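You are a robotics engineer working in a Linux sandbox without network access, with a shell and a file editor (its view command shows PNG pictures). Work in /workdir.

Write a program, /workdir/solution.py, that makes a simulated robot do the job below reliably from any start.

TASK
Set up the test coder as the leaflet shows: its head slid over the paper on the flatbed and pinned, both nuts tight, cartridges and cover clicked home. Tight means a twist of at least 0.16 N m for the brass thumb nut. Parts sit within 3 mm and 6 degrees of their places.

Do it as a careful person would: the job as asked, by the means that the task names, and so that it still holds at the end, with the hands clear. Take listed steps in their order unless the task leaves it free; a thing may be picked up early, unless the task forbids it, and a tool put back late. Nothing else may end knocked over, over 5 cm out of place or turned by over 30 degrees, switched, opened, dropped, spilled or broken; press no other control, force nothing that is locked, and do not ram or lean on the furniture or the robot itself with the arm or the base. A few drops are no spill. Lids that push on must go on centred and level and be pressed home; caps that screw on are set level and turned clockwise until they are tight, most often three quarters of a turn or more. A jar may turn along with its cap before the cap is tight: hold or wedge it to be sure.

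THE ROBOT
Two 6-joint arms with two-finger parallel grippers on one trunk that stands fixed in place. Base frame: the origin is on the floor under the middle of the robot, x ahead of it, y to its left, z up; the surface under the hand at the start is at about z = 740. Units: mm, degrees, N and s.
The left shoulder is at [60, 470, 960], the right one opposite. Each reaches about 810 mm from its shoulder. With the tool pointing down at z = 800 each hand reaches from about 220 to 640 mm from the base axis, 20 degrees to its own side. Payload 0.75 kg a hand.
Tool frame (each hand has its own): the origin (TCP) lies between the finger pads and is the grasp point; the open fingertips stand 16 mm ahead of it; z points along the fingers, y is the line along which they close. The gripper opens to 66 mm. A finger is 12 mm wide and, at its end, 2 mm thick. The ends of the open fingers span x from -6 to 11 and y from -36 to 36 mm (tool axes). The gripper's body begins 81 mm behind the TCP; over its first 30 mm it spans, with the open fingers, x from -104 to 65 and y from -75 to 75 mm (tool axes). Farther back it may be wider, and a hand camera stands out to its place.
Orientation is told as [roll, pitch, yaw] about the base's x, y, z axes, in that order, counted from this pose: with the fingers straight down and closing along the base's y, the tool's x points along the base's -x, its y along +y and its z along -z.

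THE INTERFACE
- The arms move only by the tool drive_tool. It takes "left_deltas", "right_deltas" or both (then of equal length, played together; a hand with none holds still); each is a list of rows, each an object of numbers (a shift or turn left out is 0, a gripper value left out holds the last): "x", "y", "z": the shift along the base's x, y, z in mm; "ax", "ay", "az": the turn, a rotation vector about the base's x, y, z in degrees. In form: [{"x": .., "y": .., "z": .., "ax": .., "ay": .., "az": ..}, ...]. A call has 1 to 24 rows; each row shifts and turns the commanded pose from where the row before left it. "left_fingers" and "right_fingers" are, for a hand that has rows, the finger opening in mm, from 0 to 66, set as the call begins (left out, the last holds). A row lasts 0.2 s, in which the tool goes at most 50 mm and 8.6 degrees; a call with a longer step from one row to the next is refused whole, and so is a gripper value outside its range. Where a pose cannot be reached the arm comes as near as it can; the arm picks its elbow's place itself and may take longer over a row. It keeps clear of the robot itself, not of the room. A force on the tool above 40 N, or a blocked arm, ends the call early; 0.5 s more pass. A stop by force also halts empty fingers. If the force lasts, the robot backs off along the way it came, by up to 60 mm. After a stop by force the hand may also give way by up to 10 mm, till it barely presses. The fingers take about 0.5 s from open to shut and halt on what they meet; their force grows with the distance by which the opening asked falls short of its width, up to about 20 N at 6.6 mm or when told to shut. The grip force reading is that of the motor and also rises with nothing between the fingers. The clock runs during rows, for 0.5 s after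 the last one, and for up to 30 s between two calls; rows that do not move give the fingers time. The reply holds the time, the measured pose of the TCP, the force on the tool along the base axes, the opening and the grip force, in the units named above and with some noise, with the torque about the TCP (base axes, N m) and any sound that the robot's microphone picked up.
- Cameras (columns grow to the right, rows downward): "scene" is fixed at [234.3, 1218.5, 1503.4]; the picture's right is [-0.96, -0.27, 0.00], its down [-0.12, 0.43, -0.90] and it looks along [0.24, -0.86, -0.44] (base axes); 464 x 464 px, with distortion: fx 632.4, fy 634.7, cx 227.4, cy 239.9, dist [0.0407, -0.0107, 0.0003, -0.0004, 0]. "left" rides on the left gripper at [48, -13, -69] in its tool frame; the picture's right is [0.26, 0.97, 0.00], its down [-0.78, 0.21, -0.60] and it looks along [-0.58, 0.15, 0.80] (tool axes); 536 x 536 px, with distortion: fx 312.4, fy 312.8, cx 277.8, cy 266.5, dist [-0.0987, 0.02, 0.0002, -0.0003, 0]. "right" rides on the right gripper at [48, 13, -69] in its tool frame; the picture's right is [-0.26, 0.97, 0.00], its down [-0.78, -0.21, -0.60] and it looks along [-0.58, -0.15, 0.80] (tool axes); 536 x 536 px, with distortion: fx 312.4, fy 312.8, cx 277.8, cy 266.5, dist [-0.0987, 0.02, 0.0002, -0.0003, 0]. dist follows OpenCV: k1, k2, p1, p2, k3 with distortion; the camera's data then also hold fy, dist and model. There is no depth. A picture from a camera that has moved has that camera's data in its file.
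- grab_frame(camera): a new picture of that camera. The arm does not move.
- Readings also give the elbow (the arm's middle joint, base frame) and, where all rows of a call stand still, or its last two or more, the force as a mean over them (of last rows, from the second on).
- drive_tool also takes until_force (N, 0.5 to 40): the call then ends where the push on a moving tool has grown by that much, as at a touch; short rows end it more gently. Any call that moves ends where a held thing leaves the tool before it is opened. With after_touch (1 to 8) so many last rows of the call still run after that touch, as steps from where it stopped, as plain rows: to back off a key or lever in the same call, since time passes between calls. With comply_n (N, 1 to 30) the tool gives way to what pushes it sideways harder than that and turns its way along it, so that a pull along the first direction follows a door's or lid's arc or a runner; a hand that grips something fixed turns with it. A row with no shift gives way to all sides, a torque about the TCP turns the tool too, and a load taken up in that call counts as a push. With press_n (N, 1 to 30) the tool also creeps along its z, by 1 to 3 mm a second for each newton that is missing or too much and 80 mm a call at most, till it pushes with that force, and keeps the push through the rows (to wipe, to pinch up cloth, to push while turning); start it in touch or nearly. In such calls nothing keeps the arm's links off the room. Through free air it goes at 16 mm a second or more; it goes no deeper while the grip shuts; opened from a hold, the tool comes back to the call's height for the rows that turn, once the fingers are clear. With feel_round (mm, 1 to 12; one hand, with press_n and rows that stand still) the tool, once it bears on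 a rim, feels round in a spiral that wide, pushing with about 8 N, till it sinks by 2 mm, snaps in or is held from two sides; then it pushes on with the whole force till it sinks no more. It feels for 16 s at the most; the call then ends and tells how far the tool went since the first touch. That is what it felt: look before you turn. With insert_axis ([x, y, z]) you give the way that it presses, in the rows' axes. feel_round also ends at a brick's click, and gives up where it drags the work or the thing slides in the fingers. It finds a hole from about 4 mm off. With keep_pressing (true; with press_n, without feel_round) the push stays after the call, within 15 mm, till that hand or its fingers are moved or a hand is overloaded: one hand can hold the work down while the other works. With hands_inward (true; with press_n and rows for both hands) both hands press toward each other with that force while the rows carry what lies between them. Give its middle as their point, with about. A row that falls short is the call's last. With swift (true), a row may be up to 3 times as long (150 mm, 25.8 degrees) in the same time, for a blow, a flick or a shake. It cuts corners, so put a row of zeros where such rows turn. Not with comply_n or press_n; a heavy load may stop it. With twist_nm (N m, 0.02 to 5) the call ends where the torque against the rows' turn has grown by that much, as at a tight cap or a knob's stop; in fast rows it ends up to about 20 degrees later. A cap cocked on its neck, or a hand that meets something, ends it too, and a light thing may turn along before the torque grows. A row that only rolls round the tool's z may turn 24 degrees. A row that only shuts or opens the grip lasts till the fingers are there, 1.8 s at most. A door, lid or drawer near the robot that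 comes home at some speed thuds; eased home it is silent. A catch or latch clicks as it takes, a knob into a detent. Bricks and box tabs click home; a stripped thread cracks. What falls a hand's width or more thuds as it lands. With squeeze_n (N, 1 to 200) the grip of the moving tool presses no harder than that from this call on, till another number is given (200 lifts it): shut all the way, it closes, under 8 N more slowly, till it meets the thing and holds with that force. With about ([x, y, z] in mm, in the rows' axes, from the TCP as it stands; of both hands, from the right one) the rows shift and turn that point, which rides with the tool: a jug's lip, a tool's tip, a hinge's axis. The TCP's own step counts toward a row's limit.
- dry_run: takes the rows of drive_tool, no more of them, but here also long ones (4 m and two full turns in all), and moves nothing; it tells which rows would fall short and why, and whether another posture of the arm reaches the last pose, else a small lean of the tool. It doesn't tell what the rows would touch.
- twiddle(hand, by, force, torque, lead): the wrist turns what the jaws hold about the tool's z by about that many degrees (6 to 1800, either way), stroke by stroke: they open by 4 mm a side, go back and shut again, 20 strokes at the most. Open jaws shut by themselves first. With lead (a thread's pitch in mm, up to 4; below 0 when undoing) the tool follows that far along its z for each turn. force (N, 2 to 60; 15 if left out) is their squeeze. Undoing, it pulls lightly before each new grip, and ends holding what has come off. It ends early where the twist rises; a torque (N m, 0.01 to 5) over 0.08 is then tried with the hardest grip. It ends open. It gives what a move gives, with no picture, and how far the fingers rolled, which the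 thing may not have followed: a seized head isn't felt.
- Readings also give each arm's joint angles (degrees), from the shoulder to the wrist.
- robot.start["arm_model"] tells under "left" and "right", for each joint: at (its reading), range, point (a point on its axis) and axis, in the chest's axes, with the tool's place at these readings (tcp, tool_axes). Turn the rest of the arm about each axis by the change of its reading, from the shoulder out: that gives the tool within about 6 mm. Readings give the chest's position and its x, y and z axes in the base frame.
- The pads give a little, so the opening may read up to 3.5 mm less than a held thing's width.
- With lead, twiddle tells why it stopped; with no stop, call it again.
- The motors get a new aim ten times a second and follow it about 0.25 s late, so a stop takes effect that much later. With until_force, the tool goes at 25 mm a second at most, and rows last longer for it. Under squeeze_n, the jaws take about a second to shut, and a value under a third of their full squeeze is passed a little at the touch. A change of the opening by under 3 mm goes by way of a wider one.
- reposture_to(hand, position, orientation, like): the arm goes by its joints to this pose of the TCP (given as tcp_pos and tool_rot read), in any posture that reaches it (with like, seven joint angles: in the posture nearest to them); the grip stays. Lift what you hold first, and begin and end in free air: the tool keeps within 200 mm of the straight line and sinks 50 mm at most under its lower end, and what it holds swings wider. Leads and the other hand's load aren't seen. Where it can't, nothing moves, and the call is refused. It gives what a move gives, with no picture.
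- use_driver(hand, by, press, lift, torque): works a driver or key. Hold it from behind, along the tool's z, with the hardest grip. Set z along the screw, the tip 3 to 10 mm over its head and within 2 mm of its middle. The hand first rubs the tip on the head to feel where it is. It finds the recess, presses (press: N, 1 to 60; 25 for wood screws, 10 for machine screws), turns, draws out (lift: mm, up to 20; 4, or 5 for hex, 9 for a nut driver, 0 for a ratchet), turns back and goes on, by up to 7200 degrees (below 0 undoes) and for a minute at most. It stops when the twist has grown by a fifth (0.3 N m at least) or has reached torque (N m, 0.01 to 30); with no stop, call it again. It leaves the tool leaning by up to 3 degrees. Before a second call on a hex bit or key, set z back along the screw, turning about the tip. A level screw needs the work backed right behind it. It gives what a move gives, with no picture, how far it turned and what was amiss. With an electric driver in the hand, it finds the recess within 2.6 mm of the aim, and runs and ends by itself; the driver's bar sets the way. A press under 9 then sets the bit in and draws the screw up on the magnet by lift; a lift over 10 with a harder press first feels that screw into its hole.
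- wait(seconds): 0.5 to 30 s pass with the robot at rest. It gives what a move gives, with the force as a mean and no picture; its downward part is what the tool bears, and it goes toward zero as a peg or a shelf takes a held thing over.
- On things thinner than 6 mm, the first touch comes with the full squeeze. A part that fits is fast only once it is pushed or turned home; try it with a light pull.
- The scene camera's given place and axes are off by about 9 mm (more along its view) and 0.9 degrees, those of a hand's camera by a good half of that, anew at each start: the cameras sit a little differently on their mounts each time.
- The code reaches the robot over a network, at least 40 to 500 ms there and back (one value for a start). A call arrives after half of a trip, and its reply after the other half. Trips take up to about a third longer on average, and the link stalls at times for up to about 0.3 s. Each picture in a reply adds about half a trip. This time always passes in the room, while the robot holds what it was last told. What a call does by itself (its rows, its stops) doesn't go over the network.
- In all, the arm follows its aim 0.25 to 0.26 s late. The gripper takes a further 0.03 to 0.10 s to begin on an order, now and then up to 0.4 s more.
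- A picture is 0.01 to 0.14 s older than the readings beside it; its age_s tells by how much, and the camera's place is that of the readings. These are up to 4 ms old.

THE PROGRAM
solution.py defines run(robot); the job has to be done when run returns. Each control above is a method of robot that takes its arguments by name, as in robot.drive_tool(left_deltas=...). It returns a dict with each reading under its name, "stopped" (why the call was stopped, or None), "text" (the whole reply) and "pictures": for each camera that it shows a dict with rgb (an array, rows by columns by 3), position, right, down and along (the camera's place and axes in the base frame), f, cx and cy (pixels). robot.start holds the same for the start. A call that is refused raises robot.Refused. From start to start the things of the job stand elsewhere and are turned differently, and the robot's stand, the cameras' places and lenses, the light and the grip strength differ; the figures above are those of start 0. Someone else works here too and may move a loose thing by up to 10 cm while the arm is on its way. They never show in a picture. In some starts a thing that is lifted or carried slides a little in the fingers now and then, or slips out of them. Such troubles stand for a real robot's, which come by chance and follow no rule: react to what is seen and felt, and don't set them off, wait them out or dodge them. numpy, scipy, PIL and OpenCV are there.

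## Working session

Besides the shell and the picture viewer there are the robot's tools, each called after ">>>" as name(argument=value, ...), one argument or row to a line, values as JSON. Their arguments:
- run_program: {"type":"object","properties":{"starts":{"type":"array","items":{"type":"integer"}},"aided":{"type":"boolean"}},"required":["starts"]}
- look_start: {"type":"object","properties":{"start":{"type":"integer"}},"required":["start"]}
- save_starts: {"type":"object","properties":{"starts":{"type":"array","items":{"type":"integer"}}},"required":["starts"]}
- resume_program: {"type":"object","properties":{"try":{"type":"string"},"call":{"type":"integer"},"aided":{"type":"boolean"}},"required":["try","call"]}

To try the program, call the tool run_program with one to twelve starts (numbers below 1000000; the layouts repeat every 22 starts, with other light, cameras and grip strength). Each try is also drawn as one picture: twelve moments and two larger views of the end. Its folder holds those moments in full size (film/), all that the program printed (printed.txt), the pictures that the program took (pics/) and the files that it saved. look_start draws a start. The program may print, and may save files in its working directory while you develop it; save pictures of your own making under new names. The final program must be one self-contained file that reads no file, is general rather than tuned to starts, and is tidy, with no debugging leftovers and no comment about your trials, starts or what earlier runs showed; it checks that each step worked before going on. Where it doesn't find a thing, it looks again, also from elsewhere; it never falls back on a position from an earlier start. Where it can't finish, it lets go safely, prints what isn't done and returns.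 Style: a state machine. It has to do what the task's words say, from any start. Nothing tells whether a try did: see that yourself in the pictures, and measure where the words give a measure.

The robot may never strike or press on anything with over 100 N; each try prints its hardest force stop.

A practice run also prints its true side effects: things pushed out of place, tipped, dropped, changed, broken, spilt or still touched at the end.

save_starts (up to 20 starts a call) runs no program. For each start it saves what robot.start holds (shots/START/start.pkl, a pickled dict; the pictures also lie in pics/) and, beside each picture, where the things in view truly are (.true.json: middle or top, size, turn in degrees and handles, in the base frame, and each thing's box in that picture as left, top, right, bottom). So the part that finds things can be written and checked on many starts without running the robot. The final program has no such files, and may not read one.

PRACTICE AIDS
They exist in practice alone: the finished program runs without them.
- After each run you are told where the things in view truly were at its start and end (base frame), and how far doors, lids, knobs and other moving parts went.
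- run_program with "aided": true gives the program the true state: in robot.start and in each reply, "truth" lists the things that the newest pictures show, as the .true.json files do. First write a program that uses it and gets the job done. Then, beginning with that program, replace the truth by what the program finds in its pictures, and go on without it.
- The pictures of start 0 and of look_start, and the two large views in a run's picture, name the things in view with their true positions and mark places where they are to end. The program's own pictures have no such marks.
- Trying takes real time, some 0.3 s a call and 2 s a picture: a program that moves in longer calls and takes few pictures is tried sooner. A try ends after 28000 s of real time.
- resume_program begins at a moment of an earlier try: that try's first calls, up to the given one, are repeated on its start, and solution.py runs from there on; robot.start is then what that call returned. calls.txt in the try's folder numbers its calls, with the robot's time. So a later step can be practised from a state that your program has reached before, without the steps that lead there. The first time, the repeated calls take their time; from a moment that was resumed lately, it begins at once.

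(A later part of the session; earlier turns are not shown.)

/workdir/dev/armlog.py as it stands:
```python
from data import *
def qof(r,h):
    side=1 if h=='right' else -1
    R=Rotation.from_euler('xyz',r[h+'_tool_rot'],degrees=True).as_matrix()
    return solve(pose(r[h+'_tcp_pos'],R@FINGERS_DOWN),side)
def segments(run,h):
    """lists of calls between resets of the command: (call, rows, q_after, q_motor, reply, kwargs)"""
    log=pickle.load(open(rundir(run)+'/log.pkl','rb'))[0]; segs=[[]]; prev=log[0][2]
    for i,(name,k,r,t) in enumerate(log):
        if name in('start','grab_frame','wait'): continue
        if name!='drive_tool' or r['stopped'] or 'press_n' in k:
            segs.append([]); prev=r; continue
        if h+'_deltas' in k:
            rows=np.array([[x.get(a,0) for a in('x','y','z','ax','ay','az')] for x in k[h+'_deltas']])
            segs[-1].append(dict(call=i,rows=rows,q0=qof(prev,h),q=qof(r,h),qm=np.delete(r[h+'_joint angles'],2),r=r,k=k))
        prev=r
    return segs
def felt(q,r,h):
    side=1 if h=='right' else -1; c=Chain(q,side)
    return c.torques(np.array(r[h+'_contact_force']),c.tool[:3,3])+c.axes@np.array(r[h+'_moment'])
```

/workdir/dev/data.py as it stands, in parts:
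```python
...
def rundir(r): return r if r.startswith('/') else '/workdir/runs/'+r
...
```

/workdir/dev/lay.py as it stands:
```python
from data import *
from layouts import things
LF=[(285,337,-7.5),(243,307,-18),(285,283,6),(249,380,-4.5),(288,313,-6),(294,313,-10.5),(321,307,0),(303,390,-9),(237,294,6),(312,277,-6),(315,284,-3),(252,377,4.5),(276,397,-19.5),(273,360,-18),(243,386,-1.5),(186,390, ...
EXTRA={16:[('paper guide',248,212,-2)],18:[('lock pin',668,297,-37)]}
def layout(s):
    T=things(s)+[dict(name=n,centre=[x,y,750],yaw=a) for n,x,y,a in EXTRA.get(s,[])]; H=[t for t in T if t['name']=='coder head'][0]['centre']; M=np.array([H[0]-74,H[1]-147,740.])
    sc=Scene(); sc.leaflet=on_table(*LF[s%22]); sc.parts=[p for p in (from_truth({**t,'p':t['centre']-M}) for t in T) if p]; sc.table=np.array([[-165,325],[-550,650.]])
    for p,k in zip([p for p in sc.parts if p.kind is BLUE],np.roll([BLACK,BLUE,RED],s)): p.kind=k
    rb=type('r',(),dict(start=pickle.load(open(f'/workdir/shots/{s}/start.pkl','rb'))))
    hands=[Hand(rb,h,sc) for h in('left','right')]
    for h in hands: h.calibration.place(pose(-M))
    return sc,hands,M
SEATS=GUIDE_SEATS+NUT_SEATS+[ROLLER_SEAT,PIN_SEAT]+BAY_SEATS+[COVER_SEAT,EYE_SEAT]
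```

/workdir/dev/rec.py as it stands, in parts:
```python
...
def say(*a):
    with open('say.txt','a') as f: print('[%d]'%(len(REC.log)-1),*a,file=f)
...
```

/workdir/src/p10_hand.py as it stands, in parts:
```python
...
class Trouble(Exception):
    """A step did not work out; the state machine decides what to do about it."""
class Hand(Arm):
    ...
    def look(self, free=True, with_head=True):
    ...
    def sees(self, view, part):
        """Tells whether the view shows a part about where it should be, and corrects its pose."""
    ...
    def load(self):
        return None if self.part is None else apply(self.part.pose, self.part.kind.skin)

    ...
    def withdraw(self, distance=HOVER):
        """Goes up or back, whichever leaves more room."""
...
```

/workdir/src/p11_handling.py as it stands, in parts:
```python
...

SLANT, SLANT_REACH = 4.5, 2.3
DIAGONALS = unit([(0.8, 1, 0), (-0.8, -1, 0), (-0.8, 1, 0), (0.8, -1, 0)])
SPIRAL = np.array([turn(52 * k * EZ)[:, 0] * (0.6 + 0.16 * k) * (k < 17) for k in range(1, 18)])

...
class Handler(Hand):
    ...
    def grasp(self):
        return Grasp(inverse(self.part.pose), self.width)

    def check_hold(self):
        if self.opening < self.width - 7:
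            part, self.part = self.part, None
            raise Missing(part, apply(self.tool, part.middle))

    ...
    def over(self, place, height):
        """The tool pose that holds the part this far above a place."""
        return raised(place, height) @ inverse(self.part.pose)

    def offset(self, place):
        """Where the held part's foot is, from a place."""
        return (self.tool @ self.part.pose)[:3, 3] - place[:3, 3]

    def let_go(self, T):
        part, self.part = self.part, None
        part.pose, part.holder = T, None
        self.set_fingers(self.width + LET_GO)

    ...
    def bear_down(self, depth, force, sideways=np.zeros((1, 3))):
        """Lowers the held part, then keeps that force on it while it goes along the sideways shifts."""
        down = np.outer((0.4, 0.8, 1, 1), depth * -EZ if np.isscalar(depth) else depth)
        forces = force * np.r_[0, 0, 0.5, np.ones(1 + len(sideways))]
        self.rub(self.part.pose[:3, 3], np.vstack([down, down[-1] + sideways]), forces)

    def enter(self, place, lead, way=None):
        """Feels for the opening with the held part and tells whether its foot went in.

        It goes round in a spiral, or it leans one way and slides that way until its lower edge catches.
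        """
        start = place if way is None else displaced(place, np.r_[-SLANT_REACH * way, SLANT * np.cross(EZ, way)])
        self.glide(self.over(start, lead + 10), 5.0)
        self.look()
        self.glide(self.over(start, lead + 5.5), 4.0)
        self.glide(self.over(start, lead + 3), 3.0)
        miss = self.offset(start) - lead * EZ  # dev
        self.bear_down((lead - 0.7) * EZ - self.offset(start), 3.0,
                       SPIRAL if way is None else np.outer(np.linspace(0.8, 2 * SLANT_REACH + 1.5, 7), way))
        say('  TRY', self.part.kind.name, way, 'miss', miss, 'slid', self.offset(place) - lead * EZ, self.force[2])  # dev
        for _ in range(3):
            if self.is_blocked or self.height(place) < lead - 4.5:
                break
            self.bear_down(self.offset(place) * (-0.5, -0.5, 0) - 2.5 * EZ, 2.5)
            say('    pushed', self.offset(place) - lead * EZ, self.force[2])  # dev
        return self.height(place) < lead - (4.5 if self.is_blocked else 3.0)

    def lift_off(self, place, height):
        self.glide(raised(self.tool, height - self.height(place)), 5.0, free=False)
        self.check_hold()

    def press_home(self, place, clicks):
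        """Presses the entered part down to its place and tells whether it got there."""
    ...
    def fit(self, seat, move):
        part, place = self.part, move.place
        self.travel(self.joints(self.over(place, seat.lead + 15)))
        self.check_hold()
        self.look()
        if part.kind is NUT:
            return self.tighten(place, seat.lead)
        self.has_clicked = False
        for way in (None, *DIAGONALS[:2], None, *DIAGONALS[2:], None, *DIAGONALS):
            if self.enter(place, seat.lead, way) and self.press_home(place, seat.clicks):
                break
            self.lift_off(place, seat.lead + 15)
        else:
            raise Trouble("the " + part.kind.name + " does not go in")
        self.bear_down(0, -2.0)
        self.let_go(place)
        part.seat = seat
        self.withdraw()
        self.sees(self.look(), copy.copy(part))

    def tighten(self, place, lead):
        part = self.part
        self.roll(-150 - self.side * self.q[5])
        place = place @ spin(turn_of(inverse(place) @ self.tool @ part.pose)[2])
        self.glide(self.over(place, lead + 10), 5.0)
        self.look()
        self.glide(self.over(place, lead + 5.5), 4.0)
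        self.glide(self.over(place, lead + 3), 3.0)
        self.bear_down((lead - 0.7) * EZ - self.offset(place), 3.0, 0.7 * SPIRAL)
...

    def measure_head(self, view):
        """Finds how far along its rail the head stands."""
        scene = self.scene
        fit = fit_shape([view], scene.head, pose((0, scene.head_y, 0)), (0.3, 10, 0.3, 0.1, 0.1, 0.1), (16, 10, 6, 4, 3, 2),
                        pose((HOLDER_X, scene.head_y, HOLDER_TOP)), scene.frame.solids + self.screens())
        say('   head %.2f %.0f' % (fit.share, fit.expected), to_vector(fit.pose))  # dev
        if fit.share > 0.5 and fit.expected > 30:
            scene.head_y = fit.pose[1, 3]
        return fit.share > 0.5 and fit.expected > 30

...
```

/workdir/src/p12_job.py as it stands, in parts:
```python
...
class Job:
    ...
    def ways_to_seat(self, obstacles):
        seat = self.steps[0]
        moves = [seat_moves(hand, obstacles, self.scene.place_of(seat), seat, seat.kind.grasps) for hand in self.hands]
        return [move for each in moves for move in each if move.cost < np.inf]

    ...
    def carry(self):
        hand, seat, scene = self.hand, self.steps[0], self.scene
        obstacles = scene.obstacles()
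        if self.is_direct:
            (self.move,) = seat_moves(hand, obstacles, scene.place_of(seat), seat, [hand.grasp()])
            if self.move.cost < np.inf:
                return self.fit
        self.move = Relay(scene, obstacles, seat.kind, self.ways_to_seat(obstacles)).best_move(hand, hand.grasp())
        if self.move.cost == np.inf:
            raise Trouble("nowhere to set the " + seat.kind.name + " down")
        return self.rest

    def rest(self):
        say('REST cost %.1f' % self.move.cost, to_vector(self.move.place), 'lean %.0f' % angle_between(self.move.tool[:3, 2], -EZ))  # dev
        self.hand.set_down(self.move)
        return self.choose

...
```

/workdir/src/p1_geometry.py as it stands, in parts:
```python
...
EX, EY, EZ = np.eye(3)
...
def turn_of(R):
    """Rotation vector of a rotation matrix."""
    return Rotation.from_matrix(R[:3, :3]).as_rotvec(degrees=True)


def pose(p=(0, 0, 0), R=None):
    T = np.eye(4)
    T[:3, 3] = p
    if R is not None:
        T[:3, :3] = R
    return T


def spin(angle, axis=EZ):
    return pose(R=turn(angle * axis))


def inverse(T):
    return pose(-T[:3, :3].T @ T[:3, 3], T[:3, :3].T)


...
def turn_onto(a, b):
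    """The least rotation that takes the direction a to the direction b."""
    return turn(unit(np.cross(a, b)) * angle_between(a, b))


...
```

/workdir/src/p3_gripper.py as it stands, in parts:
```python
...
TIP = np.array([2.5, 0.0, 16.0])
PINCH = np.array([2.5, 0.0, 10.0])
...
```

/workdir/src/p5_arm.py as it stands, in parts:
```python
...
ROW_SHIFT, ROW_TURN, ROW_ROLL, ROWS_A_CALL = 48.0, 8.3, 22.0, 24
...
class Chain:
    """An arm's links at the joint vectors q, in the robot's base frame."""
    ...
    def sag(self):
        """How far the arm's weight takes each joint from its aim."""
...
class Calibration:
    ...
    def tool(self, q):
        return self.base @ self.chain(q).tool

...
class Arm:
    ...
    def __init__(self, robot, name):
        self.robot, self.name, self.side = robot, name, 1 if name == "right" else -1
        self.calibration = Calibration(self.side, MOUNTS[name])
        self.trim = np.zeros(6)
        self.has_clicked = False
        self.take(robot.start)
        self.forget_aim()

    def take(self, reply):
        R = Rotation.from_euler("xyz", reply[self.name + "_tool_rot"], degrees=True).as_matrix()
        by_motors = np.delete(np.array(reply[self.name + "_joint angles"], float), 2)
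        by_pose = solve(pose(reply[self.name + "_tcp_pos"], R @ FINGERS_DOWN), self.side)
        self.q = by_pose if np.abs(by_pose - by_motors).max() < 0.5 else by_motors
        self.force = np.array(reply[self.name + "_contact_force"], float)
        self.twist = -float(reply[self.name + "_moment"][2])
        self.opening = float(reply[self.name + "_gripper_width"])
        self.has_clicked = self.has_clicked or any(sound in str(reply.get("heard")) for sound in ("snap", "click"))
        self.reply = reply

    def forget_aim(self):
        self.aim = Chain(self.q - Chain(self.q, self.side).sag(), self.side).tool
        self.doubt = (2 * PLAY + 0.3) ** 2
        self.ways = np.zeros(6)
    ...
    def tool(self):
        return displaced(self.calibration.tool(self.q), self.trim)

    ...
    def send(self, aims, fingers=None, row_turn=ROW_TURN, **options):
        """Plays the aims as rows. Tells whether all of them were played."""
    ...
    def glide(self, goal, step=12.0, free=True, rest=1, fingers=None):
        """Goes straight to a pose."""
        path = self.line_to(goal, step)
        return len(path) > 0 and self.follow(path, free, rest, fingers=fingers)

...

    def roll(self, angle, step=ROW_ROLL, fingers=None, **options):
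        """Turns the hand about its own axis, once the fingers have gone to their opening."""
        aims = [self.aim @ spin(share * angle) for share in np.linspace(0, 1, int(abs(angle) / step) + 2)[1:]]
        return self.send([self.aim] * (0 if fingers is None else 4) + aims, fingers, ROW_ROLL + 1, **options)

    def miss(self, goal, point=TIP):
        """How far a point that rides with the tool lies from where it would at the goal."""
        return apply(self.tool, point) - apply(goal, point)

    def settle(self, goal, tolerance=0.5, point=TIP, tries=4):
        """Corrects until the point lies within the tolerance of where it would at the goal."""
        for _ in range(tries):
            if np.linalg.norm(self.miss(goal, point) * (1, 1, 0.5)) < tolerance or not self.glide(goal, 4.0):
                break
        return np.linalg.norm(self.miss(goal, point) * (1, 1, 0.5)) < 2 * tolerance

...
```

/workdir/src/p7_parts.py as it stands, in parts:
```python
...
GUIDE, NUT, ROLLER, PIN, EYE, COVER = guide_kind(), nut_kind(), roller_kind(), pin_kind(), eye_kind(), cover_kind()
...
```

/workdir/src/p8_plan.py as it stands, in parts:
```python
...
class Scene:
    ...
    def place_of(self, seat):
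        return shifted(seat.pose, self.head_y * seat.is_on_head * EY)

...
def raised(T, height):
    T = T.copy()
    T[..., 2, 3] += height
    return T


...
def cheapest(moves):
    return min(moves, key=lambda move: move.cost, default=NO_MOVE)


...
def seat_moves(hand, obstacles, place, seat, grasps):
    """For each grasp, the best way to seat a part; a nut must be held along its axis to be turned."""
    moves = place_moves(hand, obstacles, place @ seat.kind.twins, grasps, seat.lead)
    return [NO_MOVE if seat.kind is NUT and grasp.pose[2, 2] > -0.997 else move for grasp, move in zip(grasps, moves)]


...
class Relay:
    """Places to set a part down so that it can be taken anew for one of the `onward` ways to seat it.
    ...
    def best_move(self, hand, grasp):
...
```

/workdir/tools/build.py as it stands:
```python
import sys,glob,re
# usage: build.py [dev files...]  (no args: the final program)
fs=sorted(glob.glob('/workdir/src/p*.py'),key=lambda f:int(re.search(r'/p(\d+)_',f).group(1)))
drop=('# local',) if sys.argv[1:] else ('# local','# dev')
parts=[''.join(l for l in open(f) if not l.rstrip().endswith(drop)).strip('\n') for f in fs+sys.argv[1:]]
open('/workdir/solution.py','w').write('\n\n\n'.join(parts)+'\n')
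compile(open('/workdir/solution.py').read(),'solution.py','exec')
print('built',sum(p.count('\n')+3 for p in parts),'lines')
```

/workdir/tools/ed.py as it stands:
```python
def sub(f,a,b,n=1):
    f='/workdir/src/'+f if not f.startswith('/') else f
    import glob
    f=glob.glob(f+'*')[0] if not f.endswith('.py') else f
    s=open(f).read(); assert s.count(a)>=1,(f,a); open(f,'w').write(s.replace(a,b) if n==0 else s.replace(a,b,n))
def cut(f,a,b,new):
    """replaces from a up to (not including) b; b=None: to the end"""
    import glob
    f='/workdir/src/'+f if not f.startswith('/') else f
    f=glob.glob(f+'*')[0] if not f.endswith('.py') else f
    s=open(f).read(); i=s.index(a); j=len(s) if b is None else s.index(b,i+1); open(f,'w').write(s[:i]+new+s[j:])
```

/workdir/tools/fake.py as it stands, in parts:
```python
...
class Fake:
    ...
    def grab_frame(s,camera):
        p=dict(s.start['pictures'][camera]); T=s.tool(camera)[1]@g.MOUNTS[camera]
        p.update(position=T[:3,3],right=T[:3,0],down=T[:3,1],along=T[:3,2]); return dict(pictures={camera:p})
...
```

```bash
cd /workdir; cat > tools/t_calls.py <<'E'
import sys; sys.path.insert(0,'/workdir/dev')
from armlog import *
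run,h,a,b=sys.argv[1],sys.argv[2],int(sys.argv[3]),int(sys.argv[4])
log=pickle.load(open(rundir(run)+'/log.pkl','rb'))[0]
np.set_printoptions(precision=1,suppress=True,linewidth=220)
for i in range(a,b+1):
    n,k,r,t=log[i]
    if h+'_tcp_pos' not in r: print(i,n); continue
    rows=k.get(h+'_deltas',[]); s=np.sum([[x.get(c,0) for c in('x','y','z','ax','ay','az')] for x in rows],0) if rows else ''
    print(i,n[:5],len(rows),s,{a:b for a,b in k.items() if 'deltas' not in a},'tcp',np.array(r[h+'_tcp_pos']),'F',np.array(r[h+'_contact_force']),'M',r[h+'_moment'],'w',r[h+'_gripper_width'],'q6 %.0f'%r[h+'_joint angles'][6],(r['stopped'] or '')[:14],r.get('heard') or '')
E
python3 tools/t_calls.py 018_start10 right 117 166 | cut -c1-230
```

```text
117 grab_frame
118 drive 18 [  0.    0.    0.   -9.2   1.7 299.6] {'right_fingers': 35.0} tcp [395.6   9.6 798. ] F [-1.8 -2.4  1.3] M [-0.02, 0.02, 0.0] w 35.5 q6 -150  
119 drive 4 [ 3.3  3.5 18.   1.3 -1.2  1.1] {} tcp [396.2  10.6 801.4] F [ 4.4  5.7 -4.4] M [0.04, -0.02, -0.04] w 35.5 q6 -151  
120 drive 2 [0. 0. 0. 0. 0. 0.] {'right_fingers': 0.0} tcp [396.3  10.4 801.8] F [-3.8 -5.8 -4.5] M [0.23, -0.03, 0.02] w 24.4 q6 -151  
121 drive 7 [ -3.5  -3.9 -20.4  -1.5   1.2  -0. ] {} tcp [396.4  10.4 801.6] F [4.7 7.  9.2] M [-0.21, 0.15, 0.03] w 24.4 q6 -151  
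122 drive 14 [   0.     0.     0.     9.2   -1.7 -300.7] {'twist_nm': 0.25} tcp [395.4  10.5 800. ] F [-6.6 -9.5  1.3] M [0.15, -0.19, 0.01] w 24.4 q6 149  
123 grab_frame
124 drive 18 [  0.    0.    0.   -9.2   1.7 299.3] {'right_fingers': 35.0} tcp [395.5   8.9 798.2] F [-6.1 -8.1  0.4] M [0.08, 0.02, 0.0] w 35.5 q6 -149  
125 drive 4 [ 1.6  0.8  2.7  0.1 -0.3  1.4] {} tcp [397.3   9.8 801.1] F [ -8.2 -12.4   0. ] M [0.19, -0.06, -0.06] w 35.5 q6 -151  
126 drive 2 [0. 0. 0. 0. 0. 0.] {'right_fingers': 0.0} tcp [397.   10.6 801.2] F [-5.6 -6.4  1.4] M [0.09, -0.08, -0.02] w 24.6 q6 -151  
127 drive 7 [-1.  -0.2 -3.9 -0.   0.4 -0.1] {} tcp [397.1  10.6 801.1] F [5.  8.  8.5] M [-0.22, 0.15, -0.03] w 24.6 q6 -151  
128 drive 14 [   0.     0.     0.     9.2   -1.7 -300.7] {'twist_nm': 0.25} tcp [395.4  10.3 797.3] F [1.7 3.7 3.6] M [-0.19, 0.23, -0.01] w 24.6 q6 149  
129 grab_frame
130 drive 18 [  0.    0.    0.   -9.2   1.6 299.3] {'right_fingers': 35.0} tcp [427.4 -20.6 792.5] F [ -6.4 -20.2   1.7] M [-0.17, 0.08, -0.11] w 32.8 q6 -149  
131 drive 18 [ 1.6  5.8 18.4  1.7 -1.2  1.6] {} tcp [421.8  -5.6 803. ] F [ 3.7 -3.1 -3.3] M [-0.13, -0.03, -0.1] w 34.7 q6 -150  
132 drive 2 [0. 0. 0. 0. 0. 0.] {'right_fingers': 0.0} tcp [413.3   1.9 803.5] F [12.6 11.5  0.4] M [-0.2, 0.04, 0.0] w 0.0 q6 -151  
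133 drive 7 [ -7.1   0.9 -16.6  -1.2   0.7   0.9] {} tcp [413.8   3.8 803.1] F [10.1  5.2  7.7] M [-0.08, 0.18, 0.02] w 0.0 q6 -151  
134 drive 14 [   0.     0.     0.    13.    -0.1 -300.9] {'twist_nm': 0.25} tcp [414.    0.5 799.8] F [ -2.  -11.9   0.5] M [0.12, -0.12, -0.01] w 0.0 q6 150  
135 grab_frame
136 drive 18 [  0.    0.    0.  -12.9   0.1 299.6] {'right_fingers': 35.0} tcp [392.4  14.1 797.5] F [ -8.9 -13.4   0.9] M [0.15, -0.09, 0.0] w 35.5 q6 -149  
137 drive 5 [-13.3  12.3  16.    1.1  -0.2   2.8] {} tcp [392.3  14.4 802.4] F [ -1.7 -10.1  -4.5] M [0.09, -0.12, 0.01] w 35.8 q6 -151  
138 drive 2 [0. 0. 0. 0. 0. 0.] {'right_fingers': 0.0} tcp [396.2  10.5 801.7] F [ 1.9 -4.6  0.9] M [0.07, -0.14, -0.01] w 24.4 q6 -151  
139 drive 7 [  0.1  -5.9 -17.8  -1.5   0.8  -0.1] {} tcp [396.3  10.5 801.7] F [ 1.1 -4.   7.7] M [-0.25, 0.09, 0.02] w 24.4 q6 -151  
140 drive 14 [   0.     0.     0.     9.    -2.3 -301.1] {'twist_nm': 0.25} tcp [395.5  10.6 800. ] F [ 2.6 -2.5  9.3] M [-0.21, -0.01, 0.0] w 24.3 q6 150  
141 grab_frame
142 drive 18 [  0.    0.    0.   -9.    2.3 299.4] {'right_fingers': 35.0} tcp [359.7  32.1 793.3] F [-9.  -8.2 -0.1] M [0.12, -0.09, -0.07] w 35.2 q6 -149  
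143 drive 17 [ 5.4  3.9 18.   1.8 -1.4  1.1] {} tcp [363.7  34.7 797.2] F [-4.3  0.3 -4.4] M [0.21, 0.01, 0.01] w 34.4 q6 -151  
144 drive 2 [0. 0. 0. 0. 0. 0.] {'right_fingers': 0.0} tcp [381.9  23.8 799.9] F [-2.1 -2.2 -3.2] M [0.16, -0.11, 0.02] w 0.0 q6 -151  
145 drive 7 [  3.9  -6.9 -15.6  -1.3   0.7  -0.6] {} tcp [382.3  24.5 798.8] F [-6.8 -9.9  0.3] M [0.17, -0.06, 0.01] w 0.0 q6 -151  
146 drive 14 [   0.     0.     0.     9.2    2.2 -301.1] {'twist_nm': 0.25} tcp [381.3  27.4 797.7] F [ 7.5 16.3  2.8] M [-0.13, 0.07, 0.07] w 0.0 q6 149  
147 grab_frame
148 drive 18 [  0.    0.    0.   -9.1  -2.2 299.1] {'right_fingers': 35.0} tcp [392.6  12.3 793.6] F [-2.9 -7.1  1.4] M [-0.25, 0.1, -0.07] w 35.8 q6 -149  
149 drive 5 [ 16.9 -11.7  15.2   0.4  -0.6  -0.1] {} tcp [401.1   7.4 797.6] F [ 5.8  9.8 -2.4] M [0.11, -0.01, -0.04] w 34.9 q6 -151  
150 drive 2 [0. 0. 0. 0. 0. 0.] {'right_fingers': 0.0} tcp [397.9  11.2 798.2] F [ 8.5 15.8 -1.1] M [-0.19, -0.05, 0.0] w 24.5 q6 -151  
151 drive 7 [ -4.1   1.4 -15.4  -0.6   0.6   0.3] {} tcp [398.   11.5 798.2] F [ -8.4 -12.2   0.1] M [0.15, -0.14, -0.03] w 24.5 q6 -151  
152 drive 14 [   0.     0.     0.     9.7    0.9 -300.7] {'twist_nm': 0.25} tcp [395.5  12.2 797.3] F [-0.8  1.   4.6] M [-0.01, -0.02, 0.06] w 24.6 q6 150  
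153 grab_frame
154 drive 18 [  0.    0.    0.   -9.6  -0.9 299.6] {'right_fingers': 35.0} tcp [399.4   9.5 792.8] F [0.7 2.2 0.3] M [-0.07, -0.07, 0.03] w 35.5 q6 -149  
155 drive 5 [-1.   0.8 16.9  0.2 -0.6  1.5] {} tcp [399.5   7.6 799.6] F [ 9.6 15.3 -2.5] M [0.0, 0.05, -0.02] w 35.5 q6 -151  
156 drive 2 [0. 0. 0. 0. 0. 0.] {'right_fingers': 0.0} tcp [396.1  10.2 800.1] F [-0.6 -0.8 -3.9] M [0.13, -0.22, -0.06] w 24.7 q6 -151  
157 drive 7 [ -3.2  -0.2 -16.2  -0.8   0.8   0.1] {} tcp [396.2  10.3 800.2] F [ -9.2 -11.7   1.1] M [0.19, -0.1, 0.03] w 24.7 q6 -151  
158 drive 14 [   0.     0.     0.     9.4   -2.1 -300.5] {'twist_nm': 0.25} tcp [398.1   0.9 799.2] F [-0.3 -0.9  4.7] M [-0.11, -0.07, 0.05] w 21.9 q6 -49 stopped in row 
159 grab_frame
160 drive 3 [ 0.   0.   0.   0.1 -0.1 -6. ] {} tcp [397.5  -1.1 798.8] F [ 0.1 -0.9  6.5] M [0.09, -0.03, 0.1] w 19.9 q6 -43  
161 grab_frame
162 drive 3 [ 0.   0.   0.   0.1 -0.1 -6. ] {} tcp [396.6  -2.5 798.4] F [0.9 0.8 7. ] M [-0.07, 0.15, 0.15] w 18.4 q6 -38  
163 grab_frame
164 drive 3 [ 0.   0.   0.   0.1 -0.1 -6. ] {} tcp [395.5  -3.5 798.4] F [-17.2 -23.8   2.6] M [0.08, -0.12, 0.14] w 17.5 q6 -32  
165 grab_frame
166 drive 10 [  0.    0.    0.   -2.6   2.7 118.2] {'right_fingers': 35.0} tcp [410.5   4.6 802.6] F [ 5.4  5.1 -6.8] M [0.15, -0.2, -0.47] w 37.6 q6 -146  
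```

```bash
cd /workdir; grep -l twiddle runs/*/calls.txt; for r in runs/013_start*; do grep -iE "twiddle|NUT" $r/say.txt | cut -c1-330 | head -12; echo; done
```

```text
runs/013_start1/calls.txt
runs/013_start12/calls.txt
runs/013_start8/calls.txt
runs/013_start9/calls.txt
[31] table [-163.2  336.8 -547.9  652.1] leaflet [241. 303.   0.   0.   0. -18.] [('roller', array([  61.5, -250.2,   20. ])), ('paper guide', array([ -71.6, -255.6,    8.3])), ('paper guide', array([-117.1, -323.5,    8.3])), ('thumb nut', array([ 271.3, -144.5,    8.6])), ('thumb nut', array([  40.4, -377.5,    8.7])), ('photo
[87] FETCH thumb nut right cost 1.1 0.4 direct width 26 lean 0 [  40.4 -377.5    8.7]
[89]    sees thumb nut 0.79 0.81 108 [ 0.2 -0.2  0.2 -0.   0.  -0.3]
[95] FIT thumb nut cost 0.5 lean 2 q [55.5 58.5 44.5 -0.7 75.6 54.3]
[104]   twiddle [-1.  -0.  -5.1] the grip shut on nothing ['time_s: 273.6', 'fingers rolled: 102.0', 'strokes: 4', 'stopped: the grip shut on nothing']
[107]    sees thumb nut 0.24 0.51 79 [-2.4 -1.6  0.  -0.  -0.   0.5]
[107] FETCH thumb nut right cost 10.5 4.9 staged width 26 lean 45 [ 271.3 -144.5    8.6]
[110]    sees thumb nut 0.79 0.81 122 [ 0.1  0.3  0.3  0.  -0.1  1.4]
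[122] FETCH thumb nut right cost 0.6 0.3 direct width 26 lean 0 [  8.  -92.2  31.5]
[125]    sees thumb nut 0.80 0.82 107 [-0.1  1.1 -0.   0.  -0.  -1.1]
[131] FIT thumb nut cost 0.3 lean 2 q [46.6 37.  85.8  1.2 55.   0. ]
[141]   twiddle [ 8.6 12.5 -9.5] the twist at the wrist rose to the torque asked for ['time_s: 438.9', 'fingers rolled: 412.0', 'strokes: 6', 'stopped: the twist at the wrist rose to the torque asked for']

[31] table [-162.8  372.2 -548.4  646.6] leaflet [277. 396.   0.   0.   0. -18.] [('roller', array([  61.5, -250.2,   20. ])), ('paper guide', array([  70.3, -415.6,    8.3])), ('paper guide', array([ 216.1, -204. ,    8.1])), ('thumb nut', array([  -6.6, -242.8,    8.7])), ('thumb nut', array([ -21.1, -330.3,    8.7])), ('photo
[80] FETCH thumb nut right cost 4.2 0.6 staged width 26 lean 7 [ -21.1 -330.3    8.7]
[83]    sees thumb nut 0.85 0.88 112 [ 1.8 -0.4  0.1  0.  -0.  -1.6]
[96] FETCH thumb nut left cost 0.6 0.3 direct width 26 lean 0 [-95.4  91.1  31.5]
[99]    sees thumb nut 0.83 0.85 108 [ 0.1 -0.3  0.  -0.   0.  -1.2]
[105] FIT thumb nut cost 0.3 lean 0 q [  54.3   39.5   81.     2.6   58.7 -125.5]
[114]   twiddle [-2.   1.9  1.9] None ['time_s: 286.5', 'fingers rolled: 164.0', 'strokes: 3']
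[115]   twiddle [-2.6 -7.1 -6.9] the grip shut on nothing ['time_s: 348.3', 'fingers rolled: 57.0', 'strokes: 1', 'stopped: the grip shut on nothing']
[118]    sees thumb nut 0.36 0.76 71 [-0.  -2.   0.1 -0.  -0.   0.2]
[118] FETCH thumb nut right cost 0.7 0.4 direct width 26 lean 0 [  -6.6 -242.8    8.7]
[121]    sees thumb nut 0.84 0.86 109 [ 0.2 -0.6  0.1  0.  -0.  -1.4]
[127] FIT thumb nut cost 0.4 lean 2 q [  58.2   41.2   78.8   -5.3   58.7 -126.5]

[31] table [-165.   375.  -547.9  647.1] leaflet [232.  291.    0.    0.    0.    7.5] [('roller', array([  61.5, -250.2,   20. ])), ('paper guide', array([ -33.4, -184.3,    8.2])), ('paper guide', array([ 209.8, -273.4,    8. ])), ('thumb nut', array([ 267.9, -216.6,    8.6])), ('photo eye', array([  25.5, -391.3,   24.5])), (
[80] FETCH thumb nut right cost 4.0 0.5 staged width 26 lean 7 [ -25.3 -351.7    8.6]
[82]    sees thumb nut 0.71 0.73 102 [-0.2 -0.6  0.1 -0.  -0.   0.7]
[94] FETCH thumb nut left cost 0.6 0.3 direct width 26 lean 0 [-97.7  90.8  31.5]
[97]    sees thumb nut 0.79 0.81 107 [-0.4 -0.6  0.2  0.   0.   0.7]
[103] FIT thumb nut cost 0.4 lean 3 q [56.  39.8 81.4 -4.  58.6 57.3]
[112]   twiddle [0.6 1.8 4.1] None ['time_s: 316.8', 'fingers rolled: 531.0', 'strokes: 5']
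[113]   twiddle [-1.1  0.4  7.4] None ['time_s: 430.6', 'fingers rolled: 277.0', 'strokes: 6']
[114]   twiddle [-1.1  1.2 -1.8] None ['time_s: 515.6', 'fingers rolled: 400.0', 'strokes: 5']
[117]    sees thumb nut 0.32 0.67 80 [-0.9  0.4  0.  -0.   0.  -0.2]
[117] FETCH thumb nut right cost 4.9 1.0 staged width 26 lean 22 [ 267.9 -216.6    8.6]
[121]    sees thumb nut 0.84 0.87 90 [ 0.3  0.2  0.1 -0.  -0.   0.1]

[30] table [-161.7  373.3 -556.4  648.6] leaflet [311. 273.   0.   0.   0.  -3.] [('roller', array([  61.5, -250.2,   20. ])), ('paper guide', array([ -77.7, -309.7,    8.4])), ('paper guide', array([-115.1, -184.5,    8.4])), ('photo eye', array([ 168.5, -323.3,   24.6])), ('thumb nut', array([  -5.7, -168.7,    8.7])), ('thumb
[94] FETCH thumb nut right cost 3.7 0.4 staged width 26 lean 0 [ -79.1 -264.5    8.8]
[97]    sees thumb nut 0.71 0.73 109 [ 0.1 -0.3  0.1 -0.  -0.   0.5]
[110] FETCH thumb nut left cost 0.6 0.3 direct width 26 lean 0 [-16.8 -99.2  31.5]
[113]    sees thumb nut 0.59 0.73 108 [ 0.   1.7  0.   0.  -0.  -0.6]
[119] FIT thumb nut cost 0.4 lean 1 q [  47.5   28.1  103.3    0.9   47.6 -129.7]
[128]   twiddle [ -1.2  -3.7 -15.1] None ['time_s: 336.2', 'fingers rolled: 202.0', 'strokes: 4']
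[129]   twiddle [  1.1   0.6 -21.2] None ['time_s: 401.0', 'fingers rolled: 3.0', 'strokes: 3']
[130]   twiddle [  9.1   0.8 -15.7] the grip shut on nothing ['time_s: 461.6', 'fingers rolled: 17.0', 'strokes: 1', 'stopped: the grip shut on nothing']
[133]    sees thumb nut 0.25 0.51 77 [-4.2 -0.4  0.  -0.  -0.  -0.4]
[133] FETCH thumb nut right cost 1.0 0.4 direct width 26 lean 0 [  -5.7 -168.7    8.7]
[137]    sees thumb nut 0.79 0.81 110 [-0.2  0.3  0.1  0.  -0.  -1.2]
```

```bash
cd /workdir; PYTHONPATH=tools python3 - <<'E'
from ed import *
cut('p11_','    def tighten(self, place, lead):','    def measure_head','''    def unwind(self, fingers=None):
        """Rolls the wrist back to where a stroke begins."""
        self.roll(-STROKE / 2 - self.side * self.q[5], fingers=fingers)

    def start_thread(self, place, lead):
        """Sets the nut on its stud, turns it and tells whether the thread holds against a light pull."""
        self.unwind()
        place = place @ spin(turn_of(inverse(place) @ self.tool @ self.part.pose)[2])
        self.come_down(place, lead)
        self.bear_down((lead - 0.7) * EZ - self.offset(place), 3.0, 0.7 * SPIRAL)
        say('  NUT on', self.offset(place), self.force)  # dev
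        self.roll(STROKE)
        height = self.height(place)
        say('  NUT turned', self.offset(place), self.force)  # dev
        self.glide(raised(self.tool, 7), 2.0, free=False)
        say('  NUT pulled', self.offset(place), self.force)  # dev
        self.check_hold()
        return self.height(place) < height + 3.5

    def tighten(self, place):
        """Turns the started nut, stroke by stroke, until it has twice held against the twist."""
        turned, stops = STROKE, 0
        for _ in range(20):
            self.ease()
            self.unwind(self.width + 16)
            upright = turn_onto(self.tool[:3, 2], -EZ) @ self.tool[:3, :3]
            goal = pose(place[:3, 3] + (TIP[2] + max(7.5, 12 - turned / 360)) * EZ, upright)
            say('  regrip', self.miss(goal, PINCH * EZ), self.force)  # dev
            if stops:
                self.glide(raised(goal, 7), 4.0)
                self.look()
            if not self.settle(goal, 1.3, PINCH * EZ):
                raise Trouble("the hand does not come round the nut")
            self.ease()
            before, is_near = self.q[5], stops > 0 or turned > 1400
            self.roll(*((170, 9.0) if is_near else (STROKE, ROW_ROLL)), fingers=0, twist_nm=NUT_TWIST)
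            stroke = abs(self.q[5] - before)
            say('  STROKE', round(stroke), round(turned), self.miss(goal, PINCH * EZ), self.force, 'twist %.2f' % self.twist, round(self.opening, 1), self.reply['stopped'], nut_truth(self))  # dev
            stops = stops + 1 if "torque" in str(self.reply["stopped"]) and self.opening > self.width - 7 else 0
            turned += stroke
            if stops > 1 and stroke < 70:
                return turned
        raise Trouble("the nut does not come tight")

''')
sub('p11_','''        self.glide(self.over(start, lead + 10), 5.0)
        self.look()
        self.glide(self.over(start, lead + 5.5), 4.0)
        self.glide(self.over(start, lead + 3), 3.0)
''','''        self.come_down(start, lead)
''')
sub('p11_','''    def enter(self''','''    def come_down(self, place, lead):
        """Brings the held part to just above where it would touch, with a last look on the way."""
        self.glide(self.over(place, lead + 10), 5.0)
        self.look()
        self.glide(self.over(place, lead + 5.5), 4.0)
        self.glide(self.over(place, lead + 3), 3.0)

    def enter(self''')
cut('p11_','''        if part.kind is NUT:
            return self.tighten''','''    def unwind''','''        self.has_clicked = False
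        for way in (None, *DIAGONALS[:2], None, *DIAGONALS[2:], None, *DIAGONALS):
            if part.kind is NUT:
                if self.start_thread(place, seat.lead):
                    self.tighten(place)
                    break
            elif self.enter(place, seat.lead, way) and self.press_home(place, seat.clicks):
                break
            self.lift_off(place, seat.lead + 15)
        else:
            raise Trouble("the " + part.kind.name + " does not go in")
        self.ease()
        self.let_go(place)
        part.seat = seat
        self.withdraw()
        self.sees(self.look(), copy.copy(part))

''')
sub('p11_','SLANT, SLANT_REACH = 4.5, 2.3\n','SLANT, SLANT_REACH = 4.5, 2.3\nSTROKE, NUT_TWIST = 300.0, 0.23\n')
sub('p5_','''    def roll(self''','''    def ease(self):
        """Takes the load off the hand: the aim goes to the middle of each joint's play."""
        self.ways = np.zeros(6)
        self.eased_aim = Chain(self.q - Chain(self.q, self.side).sag(), self.side).tool
        self.send([self.eased_aim])

    def roll(self''')
sub('p5_','''        self.eased_aim = Chain(self.q - Chain(self.q, self.side).sag(), self.side).tool
        self.send([self.eased_aim])''','''        self.send([Chain(self.q - Chain(self.q, self.side).sag(), self.side).tool])''')
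sub('p5_','self.twist = -float','self.twist = float')
cut('p12_','''        if self.is_direct:
            (self.move,)''','''    def rest(self)''','''        for grasp in (hand.grasp(), hand.grip) if self.is_direct else ():
            (self.move,) = seat_moves(hand, obstacles, scene.place_of(seat), seat, [grasp])
            if self.move.cost < np.inf:
                return self.fit
        relay = Relay(scene, obstacles, seat.kind, self.ways_to_seat(obstacles))
        self.move = cheapest([relay.best_move(hand, grasp) for grasp in (hand.grasp(), hand.grip)])
        if self.move.cost == np.inf:
            raise Trouble("nowhere to set the " + seat.kind.name + " down")
        return self.rest

''')
E
cat >> dev/rec.py <<'E'
def nut_truth(h):
    r=h.robot.grab_frame(camera=h.name)
    return [(t['centre'][2], t['yaw']) for t in r.get('truth') or [] if 'nut' in t['name'] and t['centre'][2] > 770]
E
python3 tools/build.py dev/rec.py; cat tools/layouts.py; cat tools/t_reach.py
```

```text
built 2287 lines
import json,glob,numpy as np
def things(s):
    T=[]
    for c in ['scene','left','right']:
        for t in json.load(open(f'/workdir/shots/{s}/pics/000_{c}.true.json'))['things']:
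            if not any(u['name']==t['name'] and u['centre']==t['centre'] for u in T): T.append(t)
    return T
if __name__=='__main__':
  for s in range(24):
    T=things(s)
    print(s,end=': ')
    for t in sorted(T,key=lambda t:t['name']):
        n={'paper guide':'G','hold-down roller':'R','lock pin':'P','photo eye':'E','brass thumb nut':'N','print cartridge':'C','head cover':'V','coder head':'H'}.get(t['name'],t['name'])
        c=t['centre']
        print(f"{n}({c[0]:.0f},{c[1]:.0f}",end='')
        if n=='H': print(f",{t['axis'][:2]})",end=' ')
        elif n in 'NE': print(')',end=' ')
        else: print(f",{t['yaw']:.0f}°"+(f",t{t['tilt']}" if n in 'RP' or t['tilt'] else '')+")",end=' ')
    print()
import sys; sys.path.insert(0,'/workdir/dev')
from lay import *
for s in map(int,sys.argv[1:]):
    sc,hands,M=layout(s); t=time.time(); out=''
    for seat in SEATS:
        k=seat.kind; sc.head_y=HEAD_PARKED if k in(GUIDE,NUT,ROLLER) else 0
        c=[p for p in sc.parts if p.kind is k and p.seat is None]
        if not c: out+=' ?'; continue
        p=max(c,key=lambda p:p.middle[1]); ob=sc.obstacles(p); best=np.inf; direct=np.inf
        for h in hands:
            a=pick_moves(h,ob,k,p.pose,k.grasps); b=place_moves(h,ob,seat.pose@k.twins,k.grasps,seat.lead)
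            best=min(best,cheapest(a).cost); direct=min(direct,min(x.cost+y.cost for x,y in zip(a,b) if k is not NUT or x.grasp is None or x.grasp.pose[2,2]<-.999))
        out+=' %s%.0f'%(k.name.split()[-1][0].upper() if k is not COVER else 'V',direct) if direct<9 else ' %s(%.0f'%(k.name.split()[-1][0] if k is not COVER else 'v',best)
        if best>6:
            m=cheapest(m for h in hands for m in pick_moves(h,ob,k,p.pose,k.grasps,SKEWS)); out+='>%.0f %s'%(m.cost,p.middle[:2])
        if direct>=9: out+=')'
        p.pose=seat.pose; p.seat=seat
    print(s,M[:2],out,round(time.time()-t),flush=True)
```

```bash
cd /workdir; cat > tools/t_hard.py <<'E'
import sys; sys.path.insert(0,'/workdir/dev')
from lay import *
for s in range(22):
    sc,hands,M=layout(s)
    for p in sc.parts:
        X=p.middle+M; d=[np.linalg.norm(X-(60,y,960)) for y in(470,-470)]
        if min(d)>690 or (s==13 and p.kind is PIN):
            print(s,'M',M[:2],p.kind.name,p.middle,'yaw %.0f'%turn_of(p.pose@inverse(p.kind.stances[0]))[2],'dist L %.0f R %.0f'%tuple(d),'leaflet',LF[s])
E
timeout 300 python3 tools/t_hard.py; python3 -c "
import pickle
s=pickle.load(open('/workdir/shots/2/start.pkl','rb'))
for j in s['arm_model']['right']['joints'] if 'joints' in s['arm_model']['right'] else s['arm_model']['right'].items(): print(j)
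"
```

```text
0 M [ 450. -150.] red cartridge [190. 224.  30.] yaw -30 dist L 728 R 818 leaflet (285, 337, -7.5)
1 M [450. -50.] thumb nut [ 271.  -144.     8.6] yaw 125 dist L 960 R 747 leaflet (243, 307, -18)
2 M [400.   0.] paper guide [ 263. -130.    8.] yaw 83 dist L 877 R 724 leaflet (285, 283, 6)
2 M [400.   0.] black cartridge [221. -31.  30.] yaw 128 dist L 776 R 737 leaflet (285, 283, 6)
3 M [ 400. -200.] lock pin [200.  107.    9.9] yaw 51 dist L 808 R 691 leaflet (249, 380, -4.5)
3 M [ 400. -200.] red cartridge [272.  88.  30.] yaw 177 dist L 866 R 734 leaflet (249, 380, -4.5)
4 M [ 450. -100.] red cartridge [191. 119.  30.] yaw 172 dist L 760 R 783 leaflet (288, 313, -6)
5 M [400.   0.] paper guide [ 321. -245.    8.] yaw 109 dist L 997 R 730 leaflet (294, 313, -10.5)
6 M [ 400. -100.] red cartridge [230. 125.  30.] yaw 126 dist L 748 R 778 leaflet (321, 307, 0)
7 M [400. -50.] lock pin [198.   83.    9.9] yaw 146 dist L 724 R 766 leaflet (303, 390, -9)
8 M [400.   0.] thumb nut [ 268.  -217.     8.7] yaw -64 dist L 941 R 692 leaflet (237, 294, 6)
10 M [450. -50.] thumb nut [ 228.  -151.     8.7] yaw -90 dist L 936 R 706 leaflet (315, 284, -3)
10 M [450. -50.] red cartridge [242. 225.  30.] yaw -120 dist L 723 R 923 leaflet (315, 284, -3)
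13 M [ 450. -150.] lock pin [  64.  -146.     9.9] yaw 6 dist L 915 R 530 leaflet (273, 360, -18)
14 M [ 400. -100.] lock pin [199.   12.    9.9] yaw -26 dist L 804 R 693 leaflet (243, 386, -1.5)
15 M [400.   0.] red cartridge [205.  42.  30.] yaw -75 dist L 719 R 772 leaflet (186, 390, 1.5)
16 M [400. 200.] paper guide [ 248. -119.    8.] yaw 114 dist L 736 R 833 leaflet (243, 404, 6)
21 M [ 400. -100.] paper guide [ 276. -127.    8.] yaw -155 dist L 954 R 695 leaflet (255, 374, 1.5)
('at', [34.12, 11.04, 0.0, 80.36, -0.05, 89.51, 33.76])
('range', [[-175.0, 175.0], [-104.0, 70.0], [0.0, 0.0], [2.0, 178.0], [-175.0, 175.0], [-105.0, 126.0], [-175.0, 175.0]])
('point', [[60.0, -470.0, -48.1], [60.0, -470.0, 0.0], [60.0, -470.0, 0.0], [155.9, -405.0, 283.0], [321.5, -292.8, 278.2], [404.2, -236.8, 275.7], [402.9, -237.8, 171.0]])
('axis', [[0.0, 0.0, 1.0], [-0.561, 0.8278, 0.0], [0.0, 0.0, 0.0], [-0.561, 0.8278, 0.0], [0.8276, 0.5608, -0.0244], [-0.561, 0.8278, -0.0009], [-0.0126, -0.0096, -0.9999]])
('slides', [False, False, False, False, False, False, False])
('tcp', [401.8, -238.7, 76.0])
('tool_axes', [[-0.9999, -0.0055, 0.0119], [-0.0056, 0.9999, -0.0096], [-0.0118, -0.0096, -0.9999]])
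```

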